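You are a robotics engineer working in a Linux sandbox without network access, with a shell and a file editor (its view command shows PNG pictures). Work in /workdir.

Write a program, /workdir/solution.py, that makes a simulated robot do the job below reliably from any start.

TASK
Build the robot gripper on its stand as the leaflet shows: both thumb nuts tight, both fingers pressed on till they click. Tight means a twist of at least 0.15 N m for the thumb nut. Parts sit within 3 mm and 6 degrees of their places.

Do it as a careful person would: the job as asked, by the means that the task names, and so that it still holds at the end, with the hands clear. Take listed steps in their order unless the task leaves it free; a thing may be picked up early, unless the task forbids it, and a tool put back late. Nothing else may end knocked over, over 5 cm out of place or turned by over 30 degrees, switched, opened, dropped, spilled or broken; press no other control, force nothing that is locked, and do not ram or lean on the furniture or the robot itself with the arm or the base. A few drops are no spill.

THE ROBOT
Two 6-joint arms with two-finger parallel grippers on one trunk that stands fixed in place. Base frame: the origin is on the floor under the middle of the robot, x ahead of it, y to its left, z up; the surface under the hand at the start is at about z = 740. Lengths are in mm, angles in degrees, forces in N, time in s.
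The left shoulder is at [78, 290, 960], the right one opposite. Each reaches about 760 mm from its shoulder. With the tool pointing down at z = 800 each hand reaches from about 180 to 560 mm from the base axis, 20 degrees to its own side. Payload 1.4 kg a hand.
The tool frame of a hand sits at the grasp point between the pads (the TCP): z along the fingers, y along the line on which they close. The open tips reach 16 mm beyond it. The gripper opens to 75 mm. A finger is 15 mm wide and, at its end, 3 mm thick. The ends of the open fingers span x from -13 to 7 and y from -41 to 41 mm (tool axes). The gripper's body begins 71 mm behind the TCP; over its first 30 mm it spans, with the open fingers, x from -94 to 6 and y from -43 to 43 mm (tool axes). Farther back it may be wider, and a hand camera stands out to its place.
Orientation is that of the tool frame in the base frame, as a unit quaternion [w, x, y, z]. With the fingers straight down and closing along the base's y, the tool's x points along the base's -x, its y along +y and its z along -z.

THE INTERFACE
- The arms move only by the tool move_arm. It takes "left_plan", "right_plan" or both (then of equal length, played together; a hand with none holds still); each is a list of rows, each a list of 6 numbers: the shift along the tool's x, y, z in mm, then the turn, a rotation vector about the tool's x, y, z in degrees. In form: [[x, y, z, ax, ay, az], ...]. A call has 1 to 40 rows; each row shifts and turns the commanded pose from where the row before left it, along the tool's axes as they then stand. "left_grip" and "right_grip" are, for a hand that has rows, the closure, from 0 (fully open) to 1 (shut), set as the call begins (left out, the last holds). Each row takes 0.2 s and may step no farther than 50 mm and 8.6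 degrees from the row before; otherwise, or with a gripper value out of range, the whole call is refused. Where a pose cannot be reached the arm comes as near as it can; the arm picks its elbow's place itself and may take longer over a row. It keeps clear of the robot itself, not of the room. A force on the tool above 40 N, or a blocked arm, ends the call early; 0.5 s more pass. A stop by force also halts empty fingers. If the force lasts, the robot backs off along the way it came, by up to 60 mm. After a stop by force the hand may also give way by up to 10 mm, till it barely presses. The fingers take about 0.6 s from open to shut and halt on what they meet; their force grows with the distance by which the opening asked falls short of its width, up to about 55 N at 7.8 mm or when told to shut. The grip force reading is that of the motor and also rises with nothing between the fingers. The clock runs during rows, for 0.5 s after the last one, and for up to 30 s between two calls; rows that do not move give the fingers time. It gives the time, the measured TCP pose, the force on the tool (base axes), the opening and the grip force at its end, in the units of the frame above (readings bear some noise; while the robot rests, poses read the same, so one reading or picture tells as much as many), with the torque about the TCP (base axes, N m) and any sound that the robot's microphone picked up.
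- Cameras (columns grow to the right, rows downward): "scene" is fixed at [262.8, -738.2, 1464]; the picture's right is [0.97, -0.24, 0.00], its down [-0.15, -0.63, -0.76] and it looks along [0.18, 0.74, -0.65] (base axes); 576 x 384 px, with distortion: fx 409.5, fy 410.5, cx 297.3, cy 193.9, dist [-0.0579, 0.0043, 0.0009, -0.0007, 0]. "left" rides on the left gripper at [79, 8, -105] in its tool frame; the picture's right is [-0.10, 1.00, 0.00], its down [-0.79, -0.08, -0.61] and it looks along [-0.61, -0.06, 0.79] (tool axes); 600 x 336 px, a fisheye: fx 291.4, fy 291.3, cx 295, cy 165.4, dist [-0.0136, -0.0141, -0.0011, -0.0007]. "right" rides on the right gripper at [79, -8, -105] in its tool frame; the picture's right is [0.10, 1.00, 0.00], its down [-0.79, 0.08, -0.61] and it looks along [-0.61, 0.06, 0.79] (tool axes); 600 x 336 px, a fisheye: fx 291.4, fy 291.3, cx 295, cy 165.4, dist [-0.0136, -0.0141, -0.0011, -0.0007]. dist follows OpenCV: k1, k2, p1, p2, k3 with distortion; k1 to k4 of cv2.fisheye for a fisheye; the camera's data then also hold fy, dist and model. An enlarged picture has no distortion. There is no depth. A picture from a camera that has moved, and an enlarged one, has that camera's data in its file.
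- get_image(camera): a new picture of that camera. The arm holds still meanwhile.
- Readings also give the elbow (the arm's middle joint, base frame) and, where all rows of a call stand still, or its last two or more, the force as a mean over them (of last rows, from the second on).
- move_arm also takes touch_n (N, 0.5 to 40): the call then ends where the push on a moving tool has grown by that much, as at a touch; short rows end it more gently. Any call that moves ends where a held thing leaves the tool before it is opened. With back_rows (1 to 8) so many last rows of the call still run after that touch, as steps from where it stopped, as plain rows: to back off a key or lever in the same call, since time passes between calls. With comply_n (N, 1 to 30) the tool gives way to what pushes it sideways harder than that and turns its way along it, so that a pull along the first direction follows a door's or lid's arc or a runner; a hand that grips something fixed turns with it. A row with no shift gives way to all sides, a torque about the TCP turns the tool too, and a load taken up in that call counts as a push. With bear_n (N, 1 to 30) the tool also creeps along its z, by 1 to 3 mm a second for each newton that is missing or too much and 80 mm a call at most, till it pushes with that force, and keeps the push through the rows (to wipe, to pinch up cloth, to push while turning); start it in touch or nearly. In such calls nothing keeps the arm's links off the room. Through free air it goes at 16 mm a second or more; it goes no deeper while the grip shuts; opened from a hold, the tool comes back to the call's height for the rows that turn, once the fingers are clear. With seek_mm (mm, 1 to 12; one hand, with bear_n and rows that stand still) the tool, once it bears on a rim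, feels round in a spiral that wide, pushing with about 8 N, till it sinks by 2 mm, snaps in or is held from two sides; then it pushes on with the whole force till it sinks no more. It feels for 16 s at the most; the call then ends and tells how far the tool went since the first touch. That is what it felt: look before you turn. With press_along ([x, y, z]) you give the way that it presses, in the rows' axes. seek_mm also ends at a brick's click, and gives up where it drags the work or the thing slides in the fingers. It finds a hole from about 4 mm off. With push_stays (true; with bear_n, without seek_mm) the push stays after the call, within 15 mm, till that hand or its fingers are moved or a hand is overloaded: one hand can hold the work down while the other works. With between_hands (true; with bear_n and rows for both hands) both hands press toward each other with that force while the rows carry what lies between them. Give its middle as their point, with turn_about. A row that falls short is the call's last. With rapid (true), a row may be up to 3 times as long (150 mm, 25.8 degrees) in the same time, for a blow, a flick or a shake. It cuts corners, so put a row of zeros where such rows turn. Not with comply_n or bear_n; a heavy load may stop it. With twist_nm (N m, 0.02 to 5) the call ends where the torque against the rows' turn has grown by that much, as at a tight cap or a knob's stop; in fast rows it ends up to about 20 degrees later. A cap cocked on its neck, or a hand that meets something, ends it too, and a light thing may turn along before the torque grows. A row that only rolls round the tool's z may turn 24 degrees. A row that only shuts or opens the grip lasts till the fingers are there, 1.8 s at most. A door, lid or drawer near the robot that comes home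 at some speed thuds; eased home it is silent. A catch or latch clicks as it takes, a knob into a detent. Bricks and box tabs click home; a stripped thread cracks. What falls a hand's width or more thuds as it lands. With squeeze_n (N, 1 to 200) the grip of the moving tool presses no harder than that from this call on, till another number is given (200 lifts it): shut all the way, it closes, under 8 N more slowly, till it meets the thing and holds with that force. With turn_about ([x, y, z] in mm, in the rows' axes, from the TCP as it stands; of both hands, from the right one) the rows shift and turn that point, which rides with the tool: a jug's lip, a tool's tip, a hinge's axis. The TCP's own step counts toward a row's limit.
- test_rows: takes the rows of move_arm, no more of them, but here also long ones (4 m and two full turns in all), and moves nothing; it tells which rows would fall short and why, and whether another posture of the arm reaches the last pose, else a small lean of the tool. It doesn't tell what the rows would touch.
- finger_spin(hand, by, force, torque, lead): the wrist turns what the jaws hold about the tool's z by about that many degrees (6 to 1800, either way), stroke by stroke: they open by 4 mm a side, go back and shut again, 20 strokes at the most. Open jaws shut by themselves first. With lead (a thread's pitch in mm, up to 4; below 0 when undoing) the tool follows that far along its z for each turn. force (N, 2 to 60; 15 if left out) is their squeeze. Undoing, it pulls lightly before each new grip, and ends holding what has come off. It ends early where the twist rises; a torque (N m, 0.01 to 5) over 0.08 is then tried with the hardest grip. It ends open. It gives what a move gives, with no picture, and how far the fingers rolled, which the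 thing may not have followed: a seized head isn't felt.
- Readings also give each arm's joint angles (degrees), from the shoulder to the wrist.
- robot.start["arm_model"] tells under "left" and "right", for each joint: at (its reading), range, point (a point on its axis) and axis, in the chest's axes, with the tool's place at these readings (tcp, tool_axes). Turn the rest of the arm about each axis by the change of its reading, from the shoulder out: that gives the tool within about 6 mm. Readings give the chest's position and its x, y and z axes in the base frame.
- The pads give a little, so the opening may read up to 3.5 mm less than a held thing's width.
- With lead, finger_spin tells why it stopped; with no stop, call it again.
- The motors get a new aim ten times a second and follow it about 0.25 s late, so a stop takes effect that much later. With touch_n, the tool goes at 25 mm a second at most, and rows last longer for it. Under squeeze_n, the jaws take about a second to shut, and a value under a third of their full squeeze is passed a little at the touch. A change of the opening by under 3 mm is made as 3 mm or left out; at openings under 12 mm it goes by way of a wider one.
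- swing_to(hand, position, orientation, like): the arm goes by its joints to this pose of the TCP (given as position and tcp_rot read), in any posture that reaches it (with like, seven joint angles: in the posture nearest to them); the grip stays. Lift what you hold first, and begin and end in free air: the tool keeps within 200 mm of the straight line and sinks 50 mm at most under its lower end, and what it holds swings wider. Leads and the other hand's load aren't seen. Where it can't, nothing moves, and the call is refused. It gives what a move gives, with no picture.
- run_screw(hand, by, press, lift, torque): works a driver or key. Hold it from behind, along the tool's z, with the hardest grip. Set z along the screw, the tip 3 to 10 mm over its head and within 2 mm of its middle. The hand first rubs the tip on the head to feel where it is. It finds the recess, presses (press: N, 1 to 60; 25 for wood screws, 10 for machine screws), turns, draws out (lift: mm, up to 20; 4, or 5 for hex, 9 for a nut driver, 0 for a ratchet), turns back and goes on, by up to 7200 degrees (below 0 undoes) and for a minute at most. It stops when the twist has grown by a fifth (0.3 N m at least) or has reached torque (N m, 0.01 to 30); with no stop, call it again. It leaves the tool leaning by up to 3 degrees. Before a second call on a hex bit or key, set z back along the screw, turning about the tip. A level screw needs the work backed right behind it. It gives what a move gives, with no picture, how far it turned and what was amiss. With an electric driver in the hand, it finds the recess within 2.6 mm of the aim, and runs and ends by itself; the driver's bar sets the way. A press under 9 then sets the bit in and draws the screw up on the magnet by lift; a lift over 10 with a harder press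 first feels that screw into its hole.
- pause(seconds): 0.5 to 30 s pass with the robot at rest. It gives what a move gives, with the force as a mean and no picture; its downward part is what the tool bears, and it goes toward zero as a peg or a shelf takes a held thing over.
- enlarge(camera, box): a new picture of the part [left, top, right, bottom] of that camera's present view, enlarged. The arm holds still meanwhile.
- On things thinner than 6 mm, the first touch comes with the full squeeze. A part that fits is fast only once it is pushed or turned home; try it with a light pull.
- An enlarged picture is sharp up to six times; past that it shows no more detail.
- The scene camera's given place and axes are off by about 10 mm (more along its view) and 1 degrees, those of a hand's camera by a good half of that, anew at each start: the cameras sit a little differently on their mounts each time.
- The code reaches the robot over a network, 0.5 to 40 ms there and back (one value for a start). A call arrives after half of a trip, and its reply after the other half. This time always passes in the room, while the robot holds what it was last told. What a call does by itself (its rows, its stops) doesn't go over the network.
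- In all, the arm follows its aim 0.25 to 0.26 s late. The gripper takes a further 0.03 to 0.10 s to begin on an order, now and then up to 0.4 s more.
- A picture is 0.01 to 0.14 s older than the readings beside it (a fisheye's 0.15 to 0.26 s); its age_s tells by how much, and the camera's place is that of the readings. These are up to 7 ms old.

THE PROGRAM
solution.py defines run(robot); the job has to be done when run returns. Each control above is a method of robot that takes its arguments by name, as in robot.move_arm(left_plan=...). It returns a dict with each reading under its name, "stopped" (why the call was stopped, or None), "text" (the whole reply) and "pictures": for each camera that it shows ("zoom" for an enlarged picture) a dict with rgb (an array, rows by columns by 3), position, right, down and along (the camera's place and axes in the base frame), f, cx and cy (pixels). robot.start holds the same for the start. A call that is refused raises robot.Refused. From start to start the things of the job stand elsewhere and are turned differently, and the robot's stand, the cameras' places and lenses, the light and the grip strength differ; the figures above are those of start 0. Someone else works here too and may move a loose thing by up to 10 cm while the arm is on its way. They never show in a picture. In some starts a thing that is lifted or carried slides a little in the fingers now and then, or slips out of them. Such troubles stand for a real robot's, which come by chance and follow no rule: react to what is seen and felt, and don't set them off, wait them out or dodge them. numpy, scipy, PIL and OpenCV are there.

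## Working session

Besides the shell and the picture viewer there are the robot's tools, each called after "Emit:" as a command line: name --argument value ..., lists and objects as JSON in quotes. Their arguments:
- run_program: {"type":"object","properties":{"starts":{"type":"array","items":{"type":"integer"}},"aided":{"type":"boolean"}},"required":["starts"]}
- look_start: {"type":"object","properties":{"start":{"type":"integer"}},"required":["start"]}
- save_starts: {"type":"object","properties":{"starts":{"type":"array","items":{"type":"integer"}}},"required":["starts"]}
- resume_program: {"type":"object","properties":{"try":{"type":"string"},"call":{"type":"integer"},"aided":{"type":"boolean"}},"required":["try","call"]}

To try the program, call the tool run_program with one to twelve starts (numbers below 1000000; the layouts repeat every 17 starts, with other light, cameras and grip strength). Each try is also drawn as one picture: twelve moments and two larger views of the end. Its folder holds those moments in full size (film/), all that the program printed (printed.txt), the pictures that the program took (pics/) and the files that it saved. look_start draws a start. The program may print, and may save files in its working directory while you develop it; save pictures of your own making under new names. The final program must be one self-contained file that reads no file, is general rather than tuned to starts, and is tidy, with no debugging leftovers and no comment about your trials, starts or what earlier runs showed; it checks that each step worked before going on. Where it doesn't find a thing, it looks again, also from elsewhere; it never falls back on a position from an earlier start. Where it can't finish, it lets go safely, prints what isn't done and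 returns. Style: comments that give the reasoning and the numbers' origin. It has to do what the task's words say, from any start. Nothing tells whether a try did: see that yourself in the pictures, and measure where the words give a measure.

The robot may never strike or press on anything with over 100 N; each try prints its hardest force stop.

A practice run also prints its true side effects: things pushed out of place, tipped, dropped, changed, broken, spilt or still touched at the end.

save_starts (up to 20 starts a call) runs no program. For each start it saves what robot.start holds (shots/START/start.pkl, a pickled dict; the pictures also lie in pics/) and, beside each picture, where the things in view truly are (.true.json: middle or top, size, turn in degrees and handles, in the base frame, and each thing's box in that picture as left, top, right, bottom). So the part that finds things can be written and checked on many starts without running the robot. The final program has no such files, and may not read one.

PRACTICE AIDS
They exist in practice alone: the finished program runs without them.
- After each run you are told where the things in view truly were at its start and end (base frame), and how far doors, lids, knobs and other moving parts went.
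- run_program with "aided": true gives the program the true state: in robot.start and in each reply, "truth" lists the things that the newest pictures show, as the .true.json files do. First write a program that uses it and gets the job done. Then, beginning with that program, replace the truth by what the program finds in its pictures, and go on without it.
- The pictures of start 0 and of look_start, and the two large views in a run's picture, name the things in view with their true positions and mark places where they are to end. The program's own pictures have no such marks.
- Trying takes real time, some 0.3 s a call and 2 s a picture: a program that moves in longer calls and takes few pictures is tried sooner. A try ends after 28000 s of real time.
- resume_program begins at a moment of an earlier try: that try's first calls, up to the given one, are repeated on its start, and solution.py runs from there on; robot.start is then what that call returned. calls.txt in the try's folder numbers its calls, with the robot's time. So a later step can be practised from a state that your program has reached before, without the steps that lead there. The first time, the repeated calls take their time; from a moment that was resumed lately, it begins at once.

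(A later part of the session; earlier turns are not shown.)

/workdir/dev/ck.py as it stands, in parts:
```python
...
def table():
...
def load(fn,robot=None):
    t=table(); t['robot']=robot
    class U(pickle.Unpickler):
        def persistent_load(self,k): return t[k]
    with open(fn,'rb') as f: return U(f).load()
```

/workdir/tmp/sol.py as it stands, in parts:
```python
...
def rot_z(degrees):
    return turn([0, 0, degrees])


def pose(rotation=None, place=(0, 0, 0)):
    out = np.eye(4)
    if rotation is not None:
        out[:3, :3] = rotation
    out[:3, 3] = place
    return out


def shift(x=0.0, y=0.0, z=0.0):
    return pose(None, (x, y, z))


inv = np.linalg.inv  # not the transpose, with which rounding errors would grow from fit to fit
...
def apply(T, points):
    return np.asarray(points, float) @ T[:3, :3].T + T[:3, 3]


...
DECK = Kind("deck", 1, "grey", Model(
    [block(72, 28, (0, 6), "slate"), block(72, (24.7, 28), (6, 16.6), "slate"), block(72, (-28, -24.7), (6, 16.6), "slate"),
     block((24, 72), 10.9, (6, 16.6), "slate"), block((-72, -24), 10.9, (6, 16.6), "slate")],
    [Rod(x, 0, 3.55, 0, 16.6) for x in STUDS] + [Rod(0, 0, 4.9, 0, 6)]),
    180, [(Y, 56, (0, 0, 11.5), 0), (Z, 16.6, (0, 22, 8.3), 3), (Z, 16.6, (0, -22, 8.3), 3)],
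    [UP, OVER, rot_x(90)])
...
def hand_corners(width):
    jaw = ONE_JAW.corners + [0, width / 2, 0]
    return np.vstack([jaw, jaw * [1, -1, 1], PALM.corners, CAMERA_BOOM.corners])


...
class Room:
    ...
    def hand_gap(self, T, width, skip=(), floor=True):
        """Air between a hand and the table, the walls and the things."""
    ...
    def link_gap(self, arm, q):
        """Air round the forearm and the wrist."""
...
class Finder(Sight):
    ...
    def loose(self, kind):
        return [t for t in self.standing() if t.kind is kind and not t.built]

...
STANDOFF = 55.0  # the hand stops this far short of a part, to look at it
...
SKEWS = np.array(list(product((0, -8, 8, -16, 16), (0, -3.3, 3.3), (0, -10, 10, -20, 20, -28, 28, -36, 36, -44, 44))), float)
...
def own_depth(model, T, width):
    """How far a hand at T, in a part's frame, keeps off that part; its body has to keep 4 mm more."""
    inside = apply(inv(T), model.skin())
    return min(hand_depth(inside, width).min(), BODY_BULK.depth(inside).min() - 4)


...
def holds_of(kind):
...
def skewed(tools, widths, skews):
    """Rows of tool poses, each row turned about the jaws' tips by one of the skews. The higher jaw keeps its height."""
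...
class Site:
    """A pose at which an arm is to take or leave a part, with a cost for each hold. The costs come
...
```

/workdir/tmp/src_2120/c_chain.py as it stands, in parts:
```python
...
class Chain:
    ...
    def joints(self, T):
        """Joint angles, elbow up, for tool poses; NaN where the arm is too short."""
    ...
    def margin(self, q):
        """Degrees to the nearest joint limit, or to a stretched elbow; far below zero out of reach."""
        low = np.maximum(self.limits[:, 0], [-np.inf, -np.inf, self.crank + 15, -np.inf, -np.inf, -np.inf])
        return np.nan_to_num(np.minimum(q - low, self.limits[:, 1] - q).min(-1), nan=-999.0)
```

View /workdir/runs/057_start226/film.png

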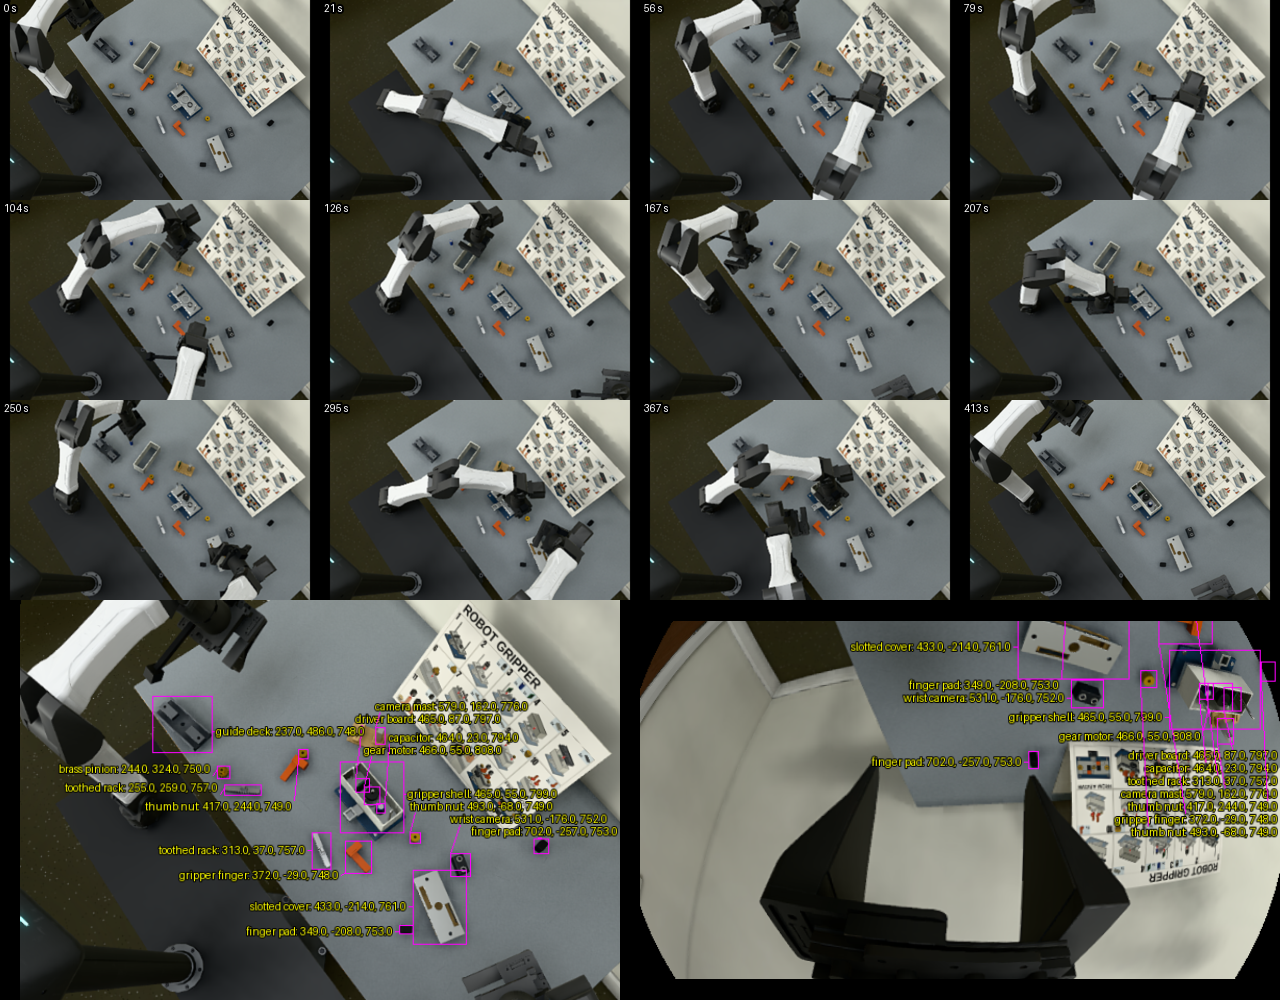

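```bash
cd /workdir && cat src/c_chain.py; cat > dev/t226b.py <<'EOF'
from sv import *
from l_main import *
import ck,time,devlog,io
n,c=ck.load('runs/058_start226/ck_4.pkl')
t=c.loose(DECK)[0]
t.pose=pose(rot_z(99),(237,486,c.table))
arm=c.arms[0]; print(arm.chain.limits, arm.chain.crank)
h=holds_of(DECK)
for k,T in enumerate(h.tools):
    W=t.pose@T
    if W[2,2]<-0.3 and h.widths[k]>50:
        qs=[arm.chain.joints(A) for A in (W,shift(0,0,30)@W,W@shift(0,0,-STANDOFF))]
        print(k,W[:3,3].round(),W[:3,2].round(2),W[:3,0].round(2),qs[0].round(),[round(float(arm.margin(q)),1) for q in qs], round(apply(W,hand_corners(66))[:,2].min()-c.table,1))
s=Site(c,arm,t,h,t.pose,skews=SKEWS)
for k in np.flatnonzero(np.isfinite(s.costs)):
    j=s.table[:,k].argmin(); T=s.tools[j,k]
    print(k,s.costs[k].round(1),s.skewed[j],c.hand_gap(T,75,[t],floor=False),own_depth(DECK.model,inv(s.parts[j])@T,75),c.link_gap(arm,arm.chain.joints(T)))
EOF
python dev/t226b.py
```

```text
from b_fit import *
from copy import copy


# ----------------------------------------------------------------------------------------------
# The arm's kinematics. Joint angles are six numbers in degrees; arrays of them are taken as well.
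# ----------------------------------------------------------------------------------------------

JOINTS = [0, 1, 3, 4, 5, 6]  # of the seven angles in a reading, the third belongs to no joint


def spin(axis, degrees):
    """Rotation matrices about the x, y or z axis (0, 1, 2) for an array of angles."""
    a = np.radians(degrees)
    out = np.zeros(np.shape(a) + (3, 3))
    i, j = (axis + 1) % 3, (axis + 2) % 3
    out[..., axis, axis] = 1
    out[..., i, i] = out[..., j, j] = np.cos(a)
    out[..., j, i] = np.sin(a)
    out[..., i, j] = -out[..., j, i]
    return out


def poses(rotations, places):
    out = np.zeros(np.broadcast_shapes(rotations.shape[:-2], np.shape(places)[:-1]) + (4, 4))
    out[..., :3, :3], out[..., :3, 3], out[..., 3, 3] = rotations, places, 1
    return out


class Chain:
    """An upright swivel, three parallel hinges, and two wrist axes that meet in a point. The
    lengths are taken from the robot's own arm model."""

    def __init__(self, model, chest):
        point, axis = np.array(model["point"], float)[JOINTS] + chest, np.array(model["axis"], float)[JOINTS]
        at = np.array(model["at"], float)[JOINTS]
        self.limits = np.array(model["range"], float)[JOINTS]
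        self.sign = np.sign(axis[0, 2])  # the left arm mirrors the right one
        self.foot = np.r_[point[0, :2], point[1, 2]]
        self.shoulder = norm(point[1] - self.foot)
        self.upper, self.fore = norm(point[2] - point[1]), norm(point[3] - point[2])
        self.crank = at[1] + at[2] - np.degrees(np.arccos((point[3, 2] - point[2, 2]) / self.fore))
        wrist = point[4] + axis[4] * (axis[4] @ (point[5] - point[4]))
        self.neck = norm(wrist - point[3])
        self.hand = np.array(model["tool_axes"], float) @ (np.array(model["tcp"]) + chest - wrist)
        self.tilt = np.eye(3)

    def moved(self, T):
        chain = copy(self)
        chain.foot, chain.tilt = apply(T, self.foot), T[:3, :3] @ self.tilt
        return chain

    def as_built(self, offset, tilt):
        """The same arm with its foot shifted and tilted, and with the lengths that pictures bear out."""
        chain = self.moved(about(self.foot, np.r_[offset, tilt, 0]))
        chain.upper, chain.fore, chain.neck = self.upper - 0.3, self.fore - 0.44, self.neck + 0.14
        chain.hand = self.hand + [-0.6, 0.2, -2.2]
        return chain

    def links(self, q):
        """Places of shoulder, elbow, wrist hinge and wrist point, and the rotations after joints 1, 4, 5, 6."""
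        q = np.asarray(q, float)
        swivel = self.tilt @ spin(2, self.sign * q[..., 0])
        pitches = np.cumsum(q[..., 1:4], -1) - [0, self.crank, 0]
        places = [self.foot + self.shoulder * swivel[..., 0]]
        for k, length in enumerate((self.upper, self.fore, self.neck)):
            a = np.radians(pitches[..., k, None])
            places.append(places[-1] + length * (np.sin(a) * swivel[..., 0] + np.cos(a) * swivel[..., 2]))
        pitched = swivel @ spin(1, pitches[..., 2])
        nodded = pitched @ spin(0, self.sign * (q[..., 4] - 90))
        return places, (swivel, pitched, nodded, nodded @ spin(2, self.sign * q[..., 5]))

    def tool(self, q):
        places, turns = self.links(q)
        return poses(turns[3], places[3] + turns[3] @ self.hand)

    def jacobian(self, q, point=None):
        """Shift (mm) of the TCP or another point and turn (degrees), in base axes, for each degree of each joint."""
        places, turns = self.links(q)
        axes = np.array([self.sign * turns[0][:, 2]] + [turns[0][:, 1]] * 3
                        + [self.sign * turns[1][:, 0], self.sign * turns[2][:, 2]])
        point = places[3] + turns[3] @ self.hand if point is None else point
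        arms = point - np.array([self.foot] + places + places[3:])
        return np.vstack([np.radians(np.cross(axes, arms)).T, axes.T])

    def joints(self, T):
        """Joint angles, elbow up, for tool poses; NaN where the arm is too short."""
        R = self.tilt.T @ T[..., :3, :3]
        wrist = (T[..., :3, 3] - self.foot) @ self.tilt - R @ self.hand
        azimuth = np.degrees(np.arctan2(wrist[..., 1], wrist[..., 0]))
        R = spin(2, -azimuth) @ R
        nod = -np.degrees(np.arcsin(np.clip(R[..., 1, 2], -1, 1)))
        pitch = np.degrees(np.arctan2(R[..., 0, 2], R[..., 2, 2])) % 360
        roll = np.degrees(np.arctan2(R[..., 1, 0], R[..., 1, 1]))
        r = norm(wrist[..., :2]) - self.shoulder - self.neck * np.sin(np.radians(pitch))
        z = wrist[..., 2] - self.neck * np.cos(np.radians(pitch))
        cos = (r * r + z * z - self.upper ** 2 - self.fore ** 2) / (2 * self.upper * self.fore)
        bend = np.arccos(np.where(np.abs(cos) <= 1, cos, np.nan))
        rise = np.degrees(np.arctan2(r, z) - np.arctan2(self.fore * np.sin(bend), self.upper + self.fore * cos))
        elbow = np.degrees(bend) + self.crank
        return np.stack([self.sign * azimuth, rise, elbow, pitch - rise - elbow,
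                         90 + self.sign * nod, self.sign * roll], -1)

    def margin(self, q):
        """Degrees to the nearest joint limit, or to a stretched elbow; far below zero out of reach."""
        low = np.maximum(self.limits[:, 0], [-np.inf, -np.inf, self.crank + 15, -np.inf, -np.inf, -np.inf])
        return np.nan_to_num(np.minimum(q - low, self.limits[:, 1] - q).min(-1), nan=-999.0)
[[-148.  173.]
 [ -88.  118.]
 [   2.  175.]
 [ -88.   88.]
 [   2.  178.]
 [-118.  118.]] 13.779424831920608
10 [238. 478. 755.] [-0.15  0.93 -0.34] [ 0.05 -0.34 -0.94] [ -9.  36. 152.  -6. 160.  90.] [-2.8, -2.6, -1.9] -49.8
11 [238. 479. 756.] [-0.14  0.86 -0.5 ] [ 0.08 -0.49 -0.87] [-15.  27. 155. -11. 150.  79.] [-3.5, -3.3, -0.3] -25.6
12 [238. 480. 757.] [-0.12  0.76 -0.64] [ 0.1  -0.63 -0.77] [-21.  21. 155.  -9. 139.  71.] [-4.2, -3.9, -1.4] -0.3
13 [238. 480. 760.] [-0.12  0.76 -0.64] [ 0.1  -0.63 -0.77] [-21.  20. 155.  -8. 139.  71.] [-4.1, -3.9, -1.4] 2.5
14 [238. 481. 758.] [-0.1   0.63 -0.77] [ 0.12 -0.76 -0.64] [-28.  16. 154.  -5. 128.  66.] [-4.7, -4.5, -2.5] 2.3
15 [238. 482. 759.] [-0.08  0.49 -0.87] [ 0.14 -0.86 -0.5 ] [-35.  15. 150.   1. 117.  60.] [-5.3, -5.1, -3.5] 2.4
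16 [237. 483. 760.] [-0.05  0.34 -0.94] [ 0.15 -0.93 -0.34] [-42.  16. 146.   8. 107.  56.] [-5.9, -5.6, -4.5] 2.9
17 [237. 485. 760.] [-0.03  0.17 -0.98] [ 0.15 -0.97 -0.17] [-47.  19. 140.  15.  99.  51.] [-6.4, -6.2, -5.5] 3.6
18 [237. 486. 760.] [-0.  0. -1.] [ 0.16 -0.99 -0.  ] [-52.  25. 133.  23.  91.  47.] [-6.9, -6.7, -6.5] 4.5
19 [237. 488. 760.] [ 0.03 -0.17 -0.98] [ 0.15 -0.97  0.17] [-57.  31. 125.  32.  84.  42.] [-7.3, -7.1, -7.4] 3.6
20 [236. 490. 760.] [ 0.05 -0.34 -0.94] [ 0.15 -0.93  0.34] [-60.  38. 117.  41.  78.  38.] [-7.1, -7.5, -8.3] 2.9
21 [236. 491. 759.] [ 0.08 -0.49 -0.87] [ 0.14 -0.86  0.5 ] [-62.  47. 108.  50.  73.  33.] [-6.0, -7.9, -9.1] 2.5
22 [236. 492. 758.] [ 0.1  -0.63 -0.77] [ 0.12 -0.76  0.64] [-65.  55.  99.  61.  69.  28.] [-3.9, -8.2, -9.8] -1.7
23 [236. 492. 762.] [ 0.1  -0.63 -0.77] [ 0.12 -0.76  0.64] [-64.  55.  99.  61.  69.  28.] [-5.0, -8.1, -9.8] 2.5
45 [236. 494. 755.] [ 0.15 -0.93 -0.34] [-0.05  0.34 -0.94] [ -65.   65.   88.   93.   58. -166.] [-54.8, -54.7, -56.6] -49.8
46 [236. 493. 756.] [ 0.14 -0.86 -0.5 ] [-0.08  0.49 -0.87] [ -63.   56.   98.   81.   60. -159.] [-47.9, -47.9, -50.7] -25.6
47 [236. 492. 757.] [ 0.12 -0.76 -0.64] [-0.1   0.63 -0.77] [ -60.   46.  107.   69.   62. -152.] [-41.0, -40.9, -44.3] -0.3
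48 [236. 492. 760.] [ 0.12 -0.76 -0.64] [-0.1   0.63 -0.77] [ -60.   46.  107.   70.   62. -152.] [-41.0, -40.9, -44.3] 2.5
49 [236. 491. 758.] [ 0.1  -0.63 -0.77] [-0.12  0.76 -0.64] [ -57.   38.  117.   58.   65. -145.] [-33.9, -33.8, -37.5] 2.3
50 [236. 490. 759.] [ 0.08 -0.49 -0.87] [-0.14  0.86 -0.5 ] [ -53.   30.  125.   47.   70. -138.] [-26.8, -26.7, -30.3] 2.4
51 [237. 489. 760.] [ 0.05 -0.34 -0.94] [-0.15  0.93 -0.34] [ -48.   24.  133.   37.   75. -131.] [-19.7, -19.6, -22.6] 2.9
52 [237. 487. 760.] [ 0.03 -0.17 -0.98] [-0.15  0.97 -0.17] [ -43.   19.  140.   27.   82. -124.] [-12.8, -12.7, -14.5] 3.6
53 [237. 486. 760.] [ 0. -0. -1.] [-0.16  0.99 -0.  ] [ -36.   17.  146.   18.   91. -117.] [-6.0, -5.9, -5.8] 4.5
54 [237. 484. 760.] [-0.03  0.17 -0.98] [-0.15  0.97  0.17] [ -29.   17.  150.   10.  100. -111.] [-2.5, -2.3, -1.6] 3.6
55 [238. 482. 760.] [-0.05  0.34 -0.94] [-0.15  0.93  0.34] [ -22.   21.  153.    3.  110. -104.] [-1.9, -1.8, -0.6] 2.9
56 [238. 481. 759.] [-0.08  0.49 -0.87] [-0.14  0.86  0.5 ] [-16.  26. 153.  -3. 120. -98.] [-1.1, -1.3, 0.4] 2.5
57 [238. 480. 758.] [-0.1   0.63 -0.77] [-0.12  0.76  0.64] [-10.  34. 152.  -6. 130. -91.] [0.1, -0.9, 1.3] -1.7
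58 [238. 480. 762.] [-0.1   0.63 -0.77] [-0.12  0.76  0.64] [-10.  33. 152.  -5. 130. -91.] [-0.4, -0.8, 1.3] 2.5
18 39.3 28.0 27.959327697753906 -1.2910373 40.0
19 24.0 28.0 19.55984115600586 -2.3811674 40.0
20 24.0 28.0 14.9376220703125 -2.3045723 40.0
21 17.0 20.0 3.7003955841064453 -1.5554552 40.0
22 17.0 20.0 7.381217956542969 -4.3748283 40.0
23 16.2 20.0 5.096843719482422 -2.5109167 40.0
53 39.3 28.0 27.959327697753906 -1.2910373 40.0
54 24.0 28.0 19.55984115600586 -2.3811674 40.0
55 24.0 28.0 14.9376220703125 -2.3045723 40.0
56 17.0 20.0 3.7003955841064453 -1.5554552 40.0
57 17.0 20.0 7.381217956542969 -4.3748283 40.0
58 16.2 20.0 5.096843719482422 -2.5109167 40.0
```

```bash
cd /workdir && cat src/e_arm.py
```

```text
from d_shapes import *


# ----------------------------------------------------------------------------------------------
# One arm: its readings, its errors, and moves that allow for the friction in its joints.
# ----------------------------------------------------------------------------------------------

# A joint follows only once its aim leads it by a dead band. Degrees, from slow moves both ways all
# over the workspace: a fixed part, and a part for each 300 mm of the hand's lever about the joint.
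BAND = np.array([0.37, 0.05, 0.30, 0.60, 0.70, 0.58])
BAND_PER_LOAD = np.array([0.0, 0.92, 0.50, 0.90, 0.30, 0.0])
SAG = np.array([0.0, -0.08, -0.18, 0.0, 0.0, 0.0])  # where the middle of the band lies, for each 300 mm
STIFFNESS = np.radians([80.0, 80.0, 80.0, 10.0, 10.0, 10.0]) * 1000  # N mm for each degree of lead

# What sets the true pose apart from the read one, with usual values and their spread: the joints'
# zeros (6), their sag under the hand's weight (6), their play (6), the camera's seat on the hand (6),
# and the shift (3) and tilt (2) of the arm's foot.
USUAL_ERRORS = np.r_[0, 0, -0.5, 0, 0, 0, 0, 0.42, 0.49, 1.13, 1.84, 0, -0.19, -0.05, -0.02, -0.05, -0.12, -0.12,
                     np.zeros(6), 2.77, -0.43, -2.37, 0, -0.86]
ERROR_SPREAD = np.r_[0.45, 0.2, 0.25, 2.7, 1.5, 2.2, 0.01, 0.1, 0.15, 0.2, 0.4, 0.01, np.full(6, 0.03),
                     4, 4, 9, 0.45, 0.45, 0.45, 1.3, 1.3, 1.3, 0.22, 0.22]

# The robot stops a hand that comes near its own body. These balls on the hand (x, y, z, radius) and
# this corner of the shoulder beam (x, lowest z, highest z) match what test_rows tells, to about 12 mm.
GUARD_BALLS = np.array([(-22, 32, -46, 34), (-22, -32, -46, 34), (-73, 0, -149, 46), (79, 0, -125, 15), (0, 0, 0, 6)], float)
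GUARD_BEAM = 171, 800, 864
UPPER_ARM_RADIUS = 54


class Halt(Exception):
    """A step can't go on as planned."""


class Arm:
    def __init__(self, robot, side):
        self.robot, self.side = robot, side
        self.told = Chain(robot.start["arm_model"][side], np.array(robot.start["chest position"], float))
        # The readings are best for a hand that hangs 330 mm before its shoulder, whatever the zeros are.
        hanging = pose(rot_y(180), self.told.foot * [1, 1, 0] + [330, 0, 900])
        self.drift = self.told.jacobian(self.told.joints(hanging))[:3]
        self.errors = USUAL_ERRORS.copy()
        self.forget_fix()
        self.lens = robot.start["pictures"][side]
        self.trim = np.zeros((2, 6))  # what the dead bands lately came to beyond BAND, backward and forward
        self.kick = np.tile([0.12, 0, 0, -0.1, -0.05, 0], (2, 1))  # the same for short pulses
        self.opening = OPEN  # as ordered
        self.greys = []  # the middling colour of each wide picture, which is the table's
        self.held, self.span = None, 0.0  # (thing, its pose in the tool frame), and its width there
        self.lost_aim = True  # the commanded pose is known only roughly until the next swing_to
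        self.snapped = False  # whether the microphone has caught a snap
        self.twin, self.reply = None, robot.start  # the other arm, and the answer to this one's last move
        self.note(robot.start)
        self.aim = self.read.copy()
        self.told_mount = inv(self.told.tool(self.read)) @ camera_pose(self.lens)

    def take(self, reply):
        """Note the answer to a move. It counts for both arms, since an idle one creeps by a few mm."""
        self.reply, self.snapped = reply, self.snapped or "snap" in reply["text"]
        self.note(reply)
        self.twin.note(reply)

    def note(self, reply):
        """Merge the joint readings (good to 0.04 degrees) with the pose reading (0.15 mm, 0.05 degrees)."""
        q = np.array(reply[self.side + "_joint angles"], float)[JOINTS]
        told = pose(Rotation.from_quat(np.roll(reply[self.side + "_tcp_rot"], -1)).as_matrix(),
                    reply[self.side + "_position"])
        T, weight = self.told.tool(q), np.repeat([0.04 / 0.15, 0.04 / 0.05], 3)
        J = self.told.jacobian(q) * weight[:, None]
        miss = np.r_[told[:3, 3] - T[:3, 3], turn_of(told[:3, :3] @ T[:3, :3].T)] * weight
        self.read = q + np.linalg.solve(J.T @ J + np.eye(6), J.T @ miss)
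        self.width = float(reply[self.side + "_width"])
        self.force = np.array(reply[self.side + "_contact_force"], float)  # dev
        self.moment = np.array(reply[self.side + "_moment"], float)  # dev

    # The true pose ---------------------------------------------------------------------------

    def true_chain(self, errors):
        return self.told.as_built(errors[24:27] - self.drift @ errors[:6], errors[27:])

    def forget_fix(self):
        """Close pictures correct the chain for one place and posture; go back to the one for all places."""
        self.chain, self.fixed = self.true_chain(self.errors), False

    def loads(self, q):
        """The lever of the hand's weight about each joint, in units of 300 mm."""
        places, turns = self.told.links(q)
        weight = places[3] + 55 * turns[3][..., 2]
        levers = [np.sum((weight - p) * turns[0][..., 0], -1) for p in places[:3]]
        nod = -self.chain.sign * np.cross(turns[1][..., 0], weight - places[3])[..., 2]
        return np.stack([0 * nod] + levers + [nod, 0 * nod], -1) / 300

    def band(self, q):
        return BAND + BAND_PER_LOAD * np.abs(self.loads(q))

    def lift(self, q):
        """The lead that bears the part in hand, which the robot's own controller knows nothing of."""
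        weight = self.held[0].kind.mass * 9.81 if self.held else 0.0
        return np.degrees(self.told.jacobian(q)[2]) * weight / STIFFNESS

    def at_rest(self):
        """The aims that lie in the middle of the dead bands."""
        return self.read + SAG * self.loads(self.read) + self.lift(self.read)

    def slack(self):
        """Where each joint stands in its play, from -1 to 1."""
        return np.clip((self.aim - self.read) / (0.7 * self.band(self.read)), -1, 1)

    def bias(self, q, slack, errors=None):
        errors = self.errors if errors is None else errors
        return errors[:6] + errors[6:12] * self.loads(q) + errors[12:18] * slack

    def joints(self):
        return self.read + self.bias(self.read, self.slack())

    def tool(self):
        return self.chain.tool(self.joints())

    def mount(self, errors=None):
        return self.told_mount @ delta((self.errors if errors is None else errors)[18:24])

    def camera(self):
        return self.tool() @ self.mount()

    def margin(self, q):
        """Degrees from true joint angles to the limits, which hold for the read ones; 3 mm to the
        robot's guard count as a degree."""
        read = q - self.errors[:6]
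        (shoulder, elbow, _, wrist), turns = self.told.links(np.nan_to_num(read))
        balls = wrist[..., None, :] + (self.told.hand + GUARD_BALLS[:, :3]) @ np.swapaxes(turns[3], -1, -2)
        front, low, high = GUARD_BEAM
        past = np.abs(balls[..., 2] - (low + high) / 2) - (high - low) / 2
        beam = np.hypot(np.maximum(balls[..., 0] - front, 0), np.maximum(past, 0))
        to, along = balls - shoulder[..., None, :], unit(elbow - shoulder)[..., None, :]
        upper = norm(to - np.maximum((to * along).sum(-1), -60)[..., None] * along) - UPPER_ARM_RADIUS
        return np.minimum(self.chain.margin(read), ((np.minimum(beam, upper) - GUARD_BALLS[:, 3]).min(-1) - 8) / 3)

    # Moves -----------------------------------------------------------------------------------

    def send(self, aims, opening=None, **options):
        """Play commanded joint angles, a row for each; steps that are too long for a row are split.
        Tells whether the call ran to its end."""
        rows, before, longest = [], self.aim, 3 if options.get("rapid") else 1
        was = self.aim, self.read  # dev
        for aim in aims:
            for count in range(1, 60):
                tools = self.told.tool(np.linspace(before, aim, count + 1))
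                steps = np.array([delta_of(inv(a) @ b) for a, b in zip(tools, tools[1:])])
                if norm(steps[:, :3]).max() < 49 * longest and norm(steps[:, 3:]).max() < 8.5 * longest:
                    break
            rows += steps.tolist()
            before = aim
        if opening is not None:
            self.opening = float(np.clip(opening, 0, OPEN))
        for first in range(0, len(rows), 40):
            order = {self.side + "_plan": rows[first:first + 40], self.side + "_grip": 1 - self.opening / OPEN}
            self.take(self.robot.move_arm(**order, **options))
            if self.reply["stopped"] or "out of reach" in self.reply["text"]:
                self.aim, self.lost_aim = self.read.copy(), True
                return False
        self.aim = np.array(before, float)
        DATA('send', side=self.side, was=was, aims=aims, read=self.read, band=self.band(self.read), loads=self.loads(self.read), held=self.held and self.held[0].kind.name, trim=self.trim, force=self.force)  # dev
        return True

    def lead(self, path):
        """The aims under which the true joints follow a path: each moving joint is led by its dead
        band, and one that has nothing to do keeps its aim. Also gives each joint's last direction."""
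        start = self.joints()
        path = np.vstack([start, path])
        moving = np.ptp(path, axis=0) > 0.025
        aims, way, now = [], np.zeros(6), self.aim - start
        for before, q in zip(path, path[1:]):
            way = np.where(moving & (np.abs(q - before) > 0.004), np.sign(q - before), way)
            band = self.band(q) + np.where(way > 0, self.trim[1], self.trim[0])
            aims.append(np.where(way != 0, q - self.bias(q, way) + way * band + self.lift(q), start + now))
        return np.array(aims), way

    def follow(self, path, opening=None, rest=1, free=True, **options):
        """Move along true joint angles, and stand still for rest rows. In free air, what the joints
        fall short by goes into the dead bands for the next move."""
        aims, way = self.lead(path)
        done = self.send(np.vstack([aims, np.tile(aims[-1], (rest, 1))]), opening, **options)
        DATA('follow', goal=path[-1], got=self.joints(), way=way, free=free, rest=rest, J=self.chain.jacobian(self.joints()))  # dev
        if done and free and rest:
            short = np.clip((path[-1] - self.joints()) * way, -0.5, 0.5)
            self.trim = np.clip(self.trim + 0.35 * short * [way < 0, way > 0], -0.5, 0.5)
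        return done

    def paced(self, corners, step=42.0):
        """A joint path through corners, at step mm a row, easing off toward its end."""
        corners = np.vstack([self.joints(), corners])
        fine = np.vstack([np.linspace(a, b, 12, endpoint=False) for a, b in zip(corners, corners[1:])] + [corners[-1]])
        tools = self.chain.tool(fine)
        turned = np.degrees(norm((tools[1:, :3, :3] - tools[:-1, :3, :3]).reshape(-1, 9)) / np.sqrt(2))
        along = np.r_[0, np.cumsum(np.maximum(norm(np.diff(tools[:, :3, 3], axis=0)), 5.6 * turned) + 1e-6)]
        marks, pace = [along[-1]], min(step, 3.0)
        while marks[-1] > 1.3 * pace:
            marks.append(marks[-1] - pace)
            pace = min(step, 2.4 * pace)
        return np.array([np.interp(marks[::-1], along, angle) for angle in fine.T]).T

    def straight(self, goal, start=None):
        """Joint angles along the straight line to a tool pose, 6 mm apart at most."""
        start = self.tool() if start is None else start
        change = turn_of(goal[:3, :3] @ start[:3, :3].T)
        shares = np.linspace(0, 1, int(max(norm(goal[:3, 3] - start[:3, 3]) / 6, norm(change) / 3)) + 2)[1:]
        path = self.chain.joints(poses(np.array([turn(s * change) for s in shares]) @ start[:3, :3],
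                                       start[:3, 3] + np.outer(shares, goal[:3, 3] - start[:3, 3])))
        if self.margin(path).min() < 0.5:
            raise Halt("out of the %s arm's reach" % self.side)
        return path

    def glide(self, goal, step=14.0, opening=None, **options):
        return self.follow(self.paced(self.straight(goal), step), opening, **options)

    def nudge(self, point, miss, tolerance):
        """Make up for a small miss (shift of a point, turn) with as few joints as will do, since each
        adds an error of its own. A joint that is led steadily sticks and then jumps by half a degree, so
        it gets a pulse instead; afterwards all aims rest in the middle of their dead bands."""
        J, miss = self.chain.jacobian(self.joints(), point) / tolerance[:, None], miss / tolerance
        cost, step = miss @ miss, None
        for mask in range(1, 64):
            used = (mask >> np.arange(6)) % 2 == 1
            tried = np.zeros(6)
            tried[used] = np.linalg.solve(J[:, used].T @ J[:, used] + 0.02 * np.eye(used.sum()), J[:, used].T @ miss)
            left = np.sum((J @ tried - miss) ** 2) + np.sum((J * used * (0.04 + 0.15 * np.abs(tried))) ** 2)
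            if left < cost:
                cost, step = left, tried
        if step is None:
            return False
        way, before = np.sign(step), self.joints()
        rest = self.at_rest()
        pulse = rest + way * (self.band(self.read) + np.where(way > 0, self.kick[1], self.kick[0])) + step / 0.75
        self.send([pulse, pulse, rest + step])
        short = np.clip((step - self.joints() + before) * way, -0.3, 0.3)
        self.kick = np.clip(self.kick + 0.8 * short * [way < 0, way > 0], -0.6, 1.0)
        LOG('   nudge', step, self.joints() - before)  # dev
        return True

    def push(self, point, force, rows=4):
        """Lead the joints so far that the hand pushes with a force (N, base axes) at a point."""
        torque = np.degrees(self.chain.jacobian(self.joints(), point)[:3].T @ force)
        aim = self.read + torque / STIFFNESS + np.tanh(torque / STIFFNESS / 0.3) * self.band(self.read)
        return self.send(np.vstack([np.linspace(self.aim, aim, rows + 1)[1:], aim, aim]))

    def relax(self, rows=1, opening=None):
        """Take the lead off all joints, so that the hand bears on nothing."""
        return self.send(np.linspace(self.aim, self.at_rest(), rows + 1)[1:], opening)

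    def wait(self, rows=1, opening=None, **options):
        return self.send(np.tile(self.aim, (rows, 1)), opening, **options)

    def find_aim(self):
        """Rows are steps from the commanded pose, which drifts from the one reckoned here by about 1 mm in
        30 calls, and which a stop leaves unknown. A swing to the very place of the hand fixes it again."""
        aim = self.at_rest()
        T = self.told.tool(aim)
        try:
            self.take(self.robot.swing_to(hand=self.side, position=T[:3, 3].tolist(),
                                          orientation=np.roll(Rotation.from_matrix(T[:3, :3]).as_quat(), 1).tolist(),
                                          like=np.insert(aim, 2, 0).tolist()))
        except self.robot.Refused:
            return
        if not self.reply["stopped"]:
            self.aim, self.lost_aim = aim, False

    # Pictures --------------------------------------------------------------------------------

    def pixel(self, point):
        """Where a point (camera frame) lies in the plain fisheye picture."""
        angle = np.arctan2(norm(point[..., :2]), point[..., 2])
        bent = angle * (1 + sum(k * angle ** (2 * i + 2) for i, k in enumerate(self.lens["dist"])))
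        return self.lens["f"] * bent[..., None] * unit(point[..., :2]) + [self.lens["cx"], self.lens["cy"]]

    def picture(self, centre, radius):
        """An enlarged picture of a ball round centre (base frame), with the state of the arm."""
        seen = apply(inv(self.camera()), centre)
        size = np.array(self.lens["rgb"].shape[1::-1])
        half = np.clip(self.lens["f"] * np.arctan(radius / norm(seen)), 50, size[1] / 2)  # 50: sixfold
        middle = np.clip(self.pixel(seen), half, size - half)
        box = np.r_[middle - half, middle + half].round().astype(int).tolist()
        picture = Picture(self.robot.enlarge(camera=self.side, box=box)["pictures"]["zoom"])
        picture.arm, picture.read, picture.slack = self, self.read.copy(), self.slack()
        picture.pose, picture.hand = self.camera(), (hand_model(round(self.width, 1)), inv(self.mount()))
        if radius >= 100 or not self.greys:
            self.greys.append(np.median(picture.logs[::4, ::4].reshape(-1, 3), 0))
        picture.grey = np.median(self.greys, 0)
        return picture
```

```bash
cd /workdir && cat dev/plantest.py; sed -n 1,60p dev/exps.py; cat dev/stub.py; cat dev/devrun.py; nproc; grep -n "GUARD\|guard" -r dev/*.py | head
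```

```text
from sv import *
from i_grasp import *
import ck,time,devlog,io
def load_c(d):
    n,c=ck.load(d+'/ck_found.pkl'); c.__class__=Planner; c.placed={}; c.shunned=[]; c.fresh_grip=False; c.front=0.
    for a in c.arms: a.snapped=False
    for t in c.things[1:]:
        rests=[shift(0,0,18)] if t.kind is COVER else [shift(0,0,5.7)] if t.kind in (BOARD,MAST) else t.kind.rests if t.kind else [np.eye(4)]
        r=max(rests,key=lambda r:r[2,:3]@t.pose[2,:3]); W=pose(rot_z(heading(t.pose@inv(r))))@r
        t.pose=shift(*(t.middle()-apply(W,t.model.middle))[:2],c.table)@W
    c.front=min(c.inland(apply(t.pose, t.model.corners)).min() for t in c.things)
    return c
if __name__=='__main__':
  for d in sys.argv[1:]:
    c=load_c(d); t0=time.time(); w=c.walled_in(); print(d,c.stand.pose[:2,3].round(),'walled',w,round(time.time()-t0,1))
    for step in [None]*len(w)+STEPS:
        t0=time.time(); t=c.loose(step.kind)[0] if step else w.pop(); devlog.S.f=io.StringIO()
        try: c.plan(t,step); h,b=devlog.S.path[-1]; l=devlog.S.f.getvalue()[17:-1]
        except Halt as e: print('  FAIL',t); l=''
        if l and (float(l.split('/')[1].split()[1])>11 or not step): print('  ',l,round(time.time()-t0,1),flush=True)
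        if step: t.pose=step.seat(c); t.built=True; c.placed[step]=t
        elif l: t.pose=b.choice(h)[0]
from wrap import *
from l_main import *
def skew(c,cfg):
    rng=np.random.default_rng(int(c.stand.pose[0,3]+c.stand.pose[1,3]))
    for kind,yaw in [(FINGER,44),(FINGER,-44),(FINGER,36),(FINGER,-44),(RACK,44),(CAMERA,-36)]:
        try:
            c.recover()
            if c.last_seen is not None: c.search(c.lostkind)
            c.lostkind=kind
            thing=c.loose(kind)[rng.integers(len(c.loose(kind)))]; holds=holds_of(kind); best=(np.inf,None,None)
            sk=np.array([(r,p,yaw) for r in (0,-8,8) for p in (0,)],float)
            want=rng.choice(sorted(set(holds.widths[holds.widths<50])))
            for arm in c.arms:
                site=Site(c,arm,thing,holds,thing.pose,skews=sk)
                extra=holds.costs+np.maximum(40-(180-np.array([lean(T) for T in thing.pose@holds.tools])),0)/3+5*(holds.widths!=want)
                for h in np.argsort(site.costs+extra):
                    if site.costs[h]+extra[h]>=best[0]: break
                    site.check(h)
                    best=min(best,(site.costs[h]+extra[h],h,site),key=lambda b:b[0])
            if best[1] is None: LOG('TRIAL none',kind.name); continue
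            _,h,site=best
            LOG('TRIAL',thing,yaw,holds.widths[h],'lean',180-lean(site.choice(h)[1]),'open',site.choice(h)[2],site.skewed[site.checked[h][0]])
            c.fetch(thing,h,site)
            G=site.arm.held[1]; LOG('RESULT',delta_of(inv(site.holds.tools[h]) @ inv(G)))
            c.bring(kind,thing=thing)
            c.look_at(c.arms[0 if thing.middle()[1]>0 else 1],thing.middle(),80,(220,300),(45,80)); c.locate(c.arms[0 if thing.middle()[1]>0 else 1],thing,10,[4,4,2,.7,.7,5],c.rivals(thing))
        except Halt as e: LOG('HALT',e)
import sys; sys.path[:0]=['/workdir/src','/workdir/dev']
from devrun import run
from wrap import *
from l_main import *
import json
def snap(c):
    c.table=c.stand.pose[2,3]-FEET
    for t in c.things[1:]:
        rests=[shift(0,0,18)] if t.kind is COVER else [shift(0,0,5.7)] if t.kind in (BOARD,MAST) else t.kind.rests if t.kind else [np.eye(4)]
        r=max(rests,key=lambda r:r[2,:3]@t.pose[2,:3]); W=pose(rot_z(heading(t.pose@inv(r))))@r
        t.pose=shift(*(t.middle()-apply(W,t.model.middle))[:2],c.table)@W
def setup(robot):
    cfg=json.load(open('/workdir/dev/cfg.json'))
    r=Counted(robot)
    if cfg.get('resume'):
        S.n,c=ck.load(cfg['resume'],r)
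        c.__class__=Builder
        for k,v in dict(placed={},shunned=[],last_seen=None,fresh_grip=False,doubted=False,fallen=set(),front=-230.).items(): c.__dict__.setdefault(k,v)
        c.__dict__.setdefault('done',list(c.placed))
        for t in c.things: t.likely=max(t.likely,SURE)
        if 'found' in cfg['resume']: snap(c)
        for a in c.arms: a.__dict__.setdefault('snapped',False); a.__dict__.setdefault('fixed',False); a.__dict__.setdefault('span',0); a.__dict__.setdefault('kick',np.tile([0.12,0,0,-0.1,-0.05,0],(2,1)))
    else:
        c=Builder(r)
        for a in c.arms: a.find_aim()
        c.find_all(); checkpoint(c,'found')
    return c,cfg
def run(robot):
    c=None
    try:
        c,cfg=setup(robot)
        if cfg.get('exp'):
            import exps; return getattr(exps,cfg['exp'])(c,cfg)
        if not c.placed: c.set_aside(); checkpoint(c,'0')
        for k,step in enumerate(STEPS[:cfg['until']]):
            if step not in c.done:
                c.bring(step.kind,step)
                if step.thread: c.fasten(step)
                c.done.append(step)
                checkpoint(c,str(k+1))
        if cfg['until']>=17: c.final_check(); c.withdraw()
    except Exception:
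        LOG(traceback.format_exc())
        if c: checkpoint(c,'fail')
    print('done',len(c.done) if c else None)
2
```

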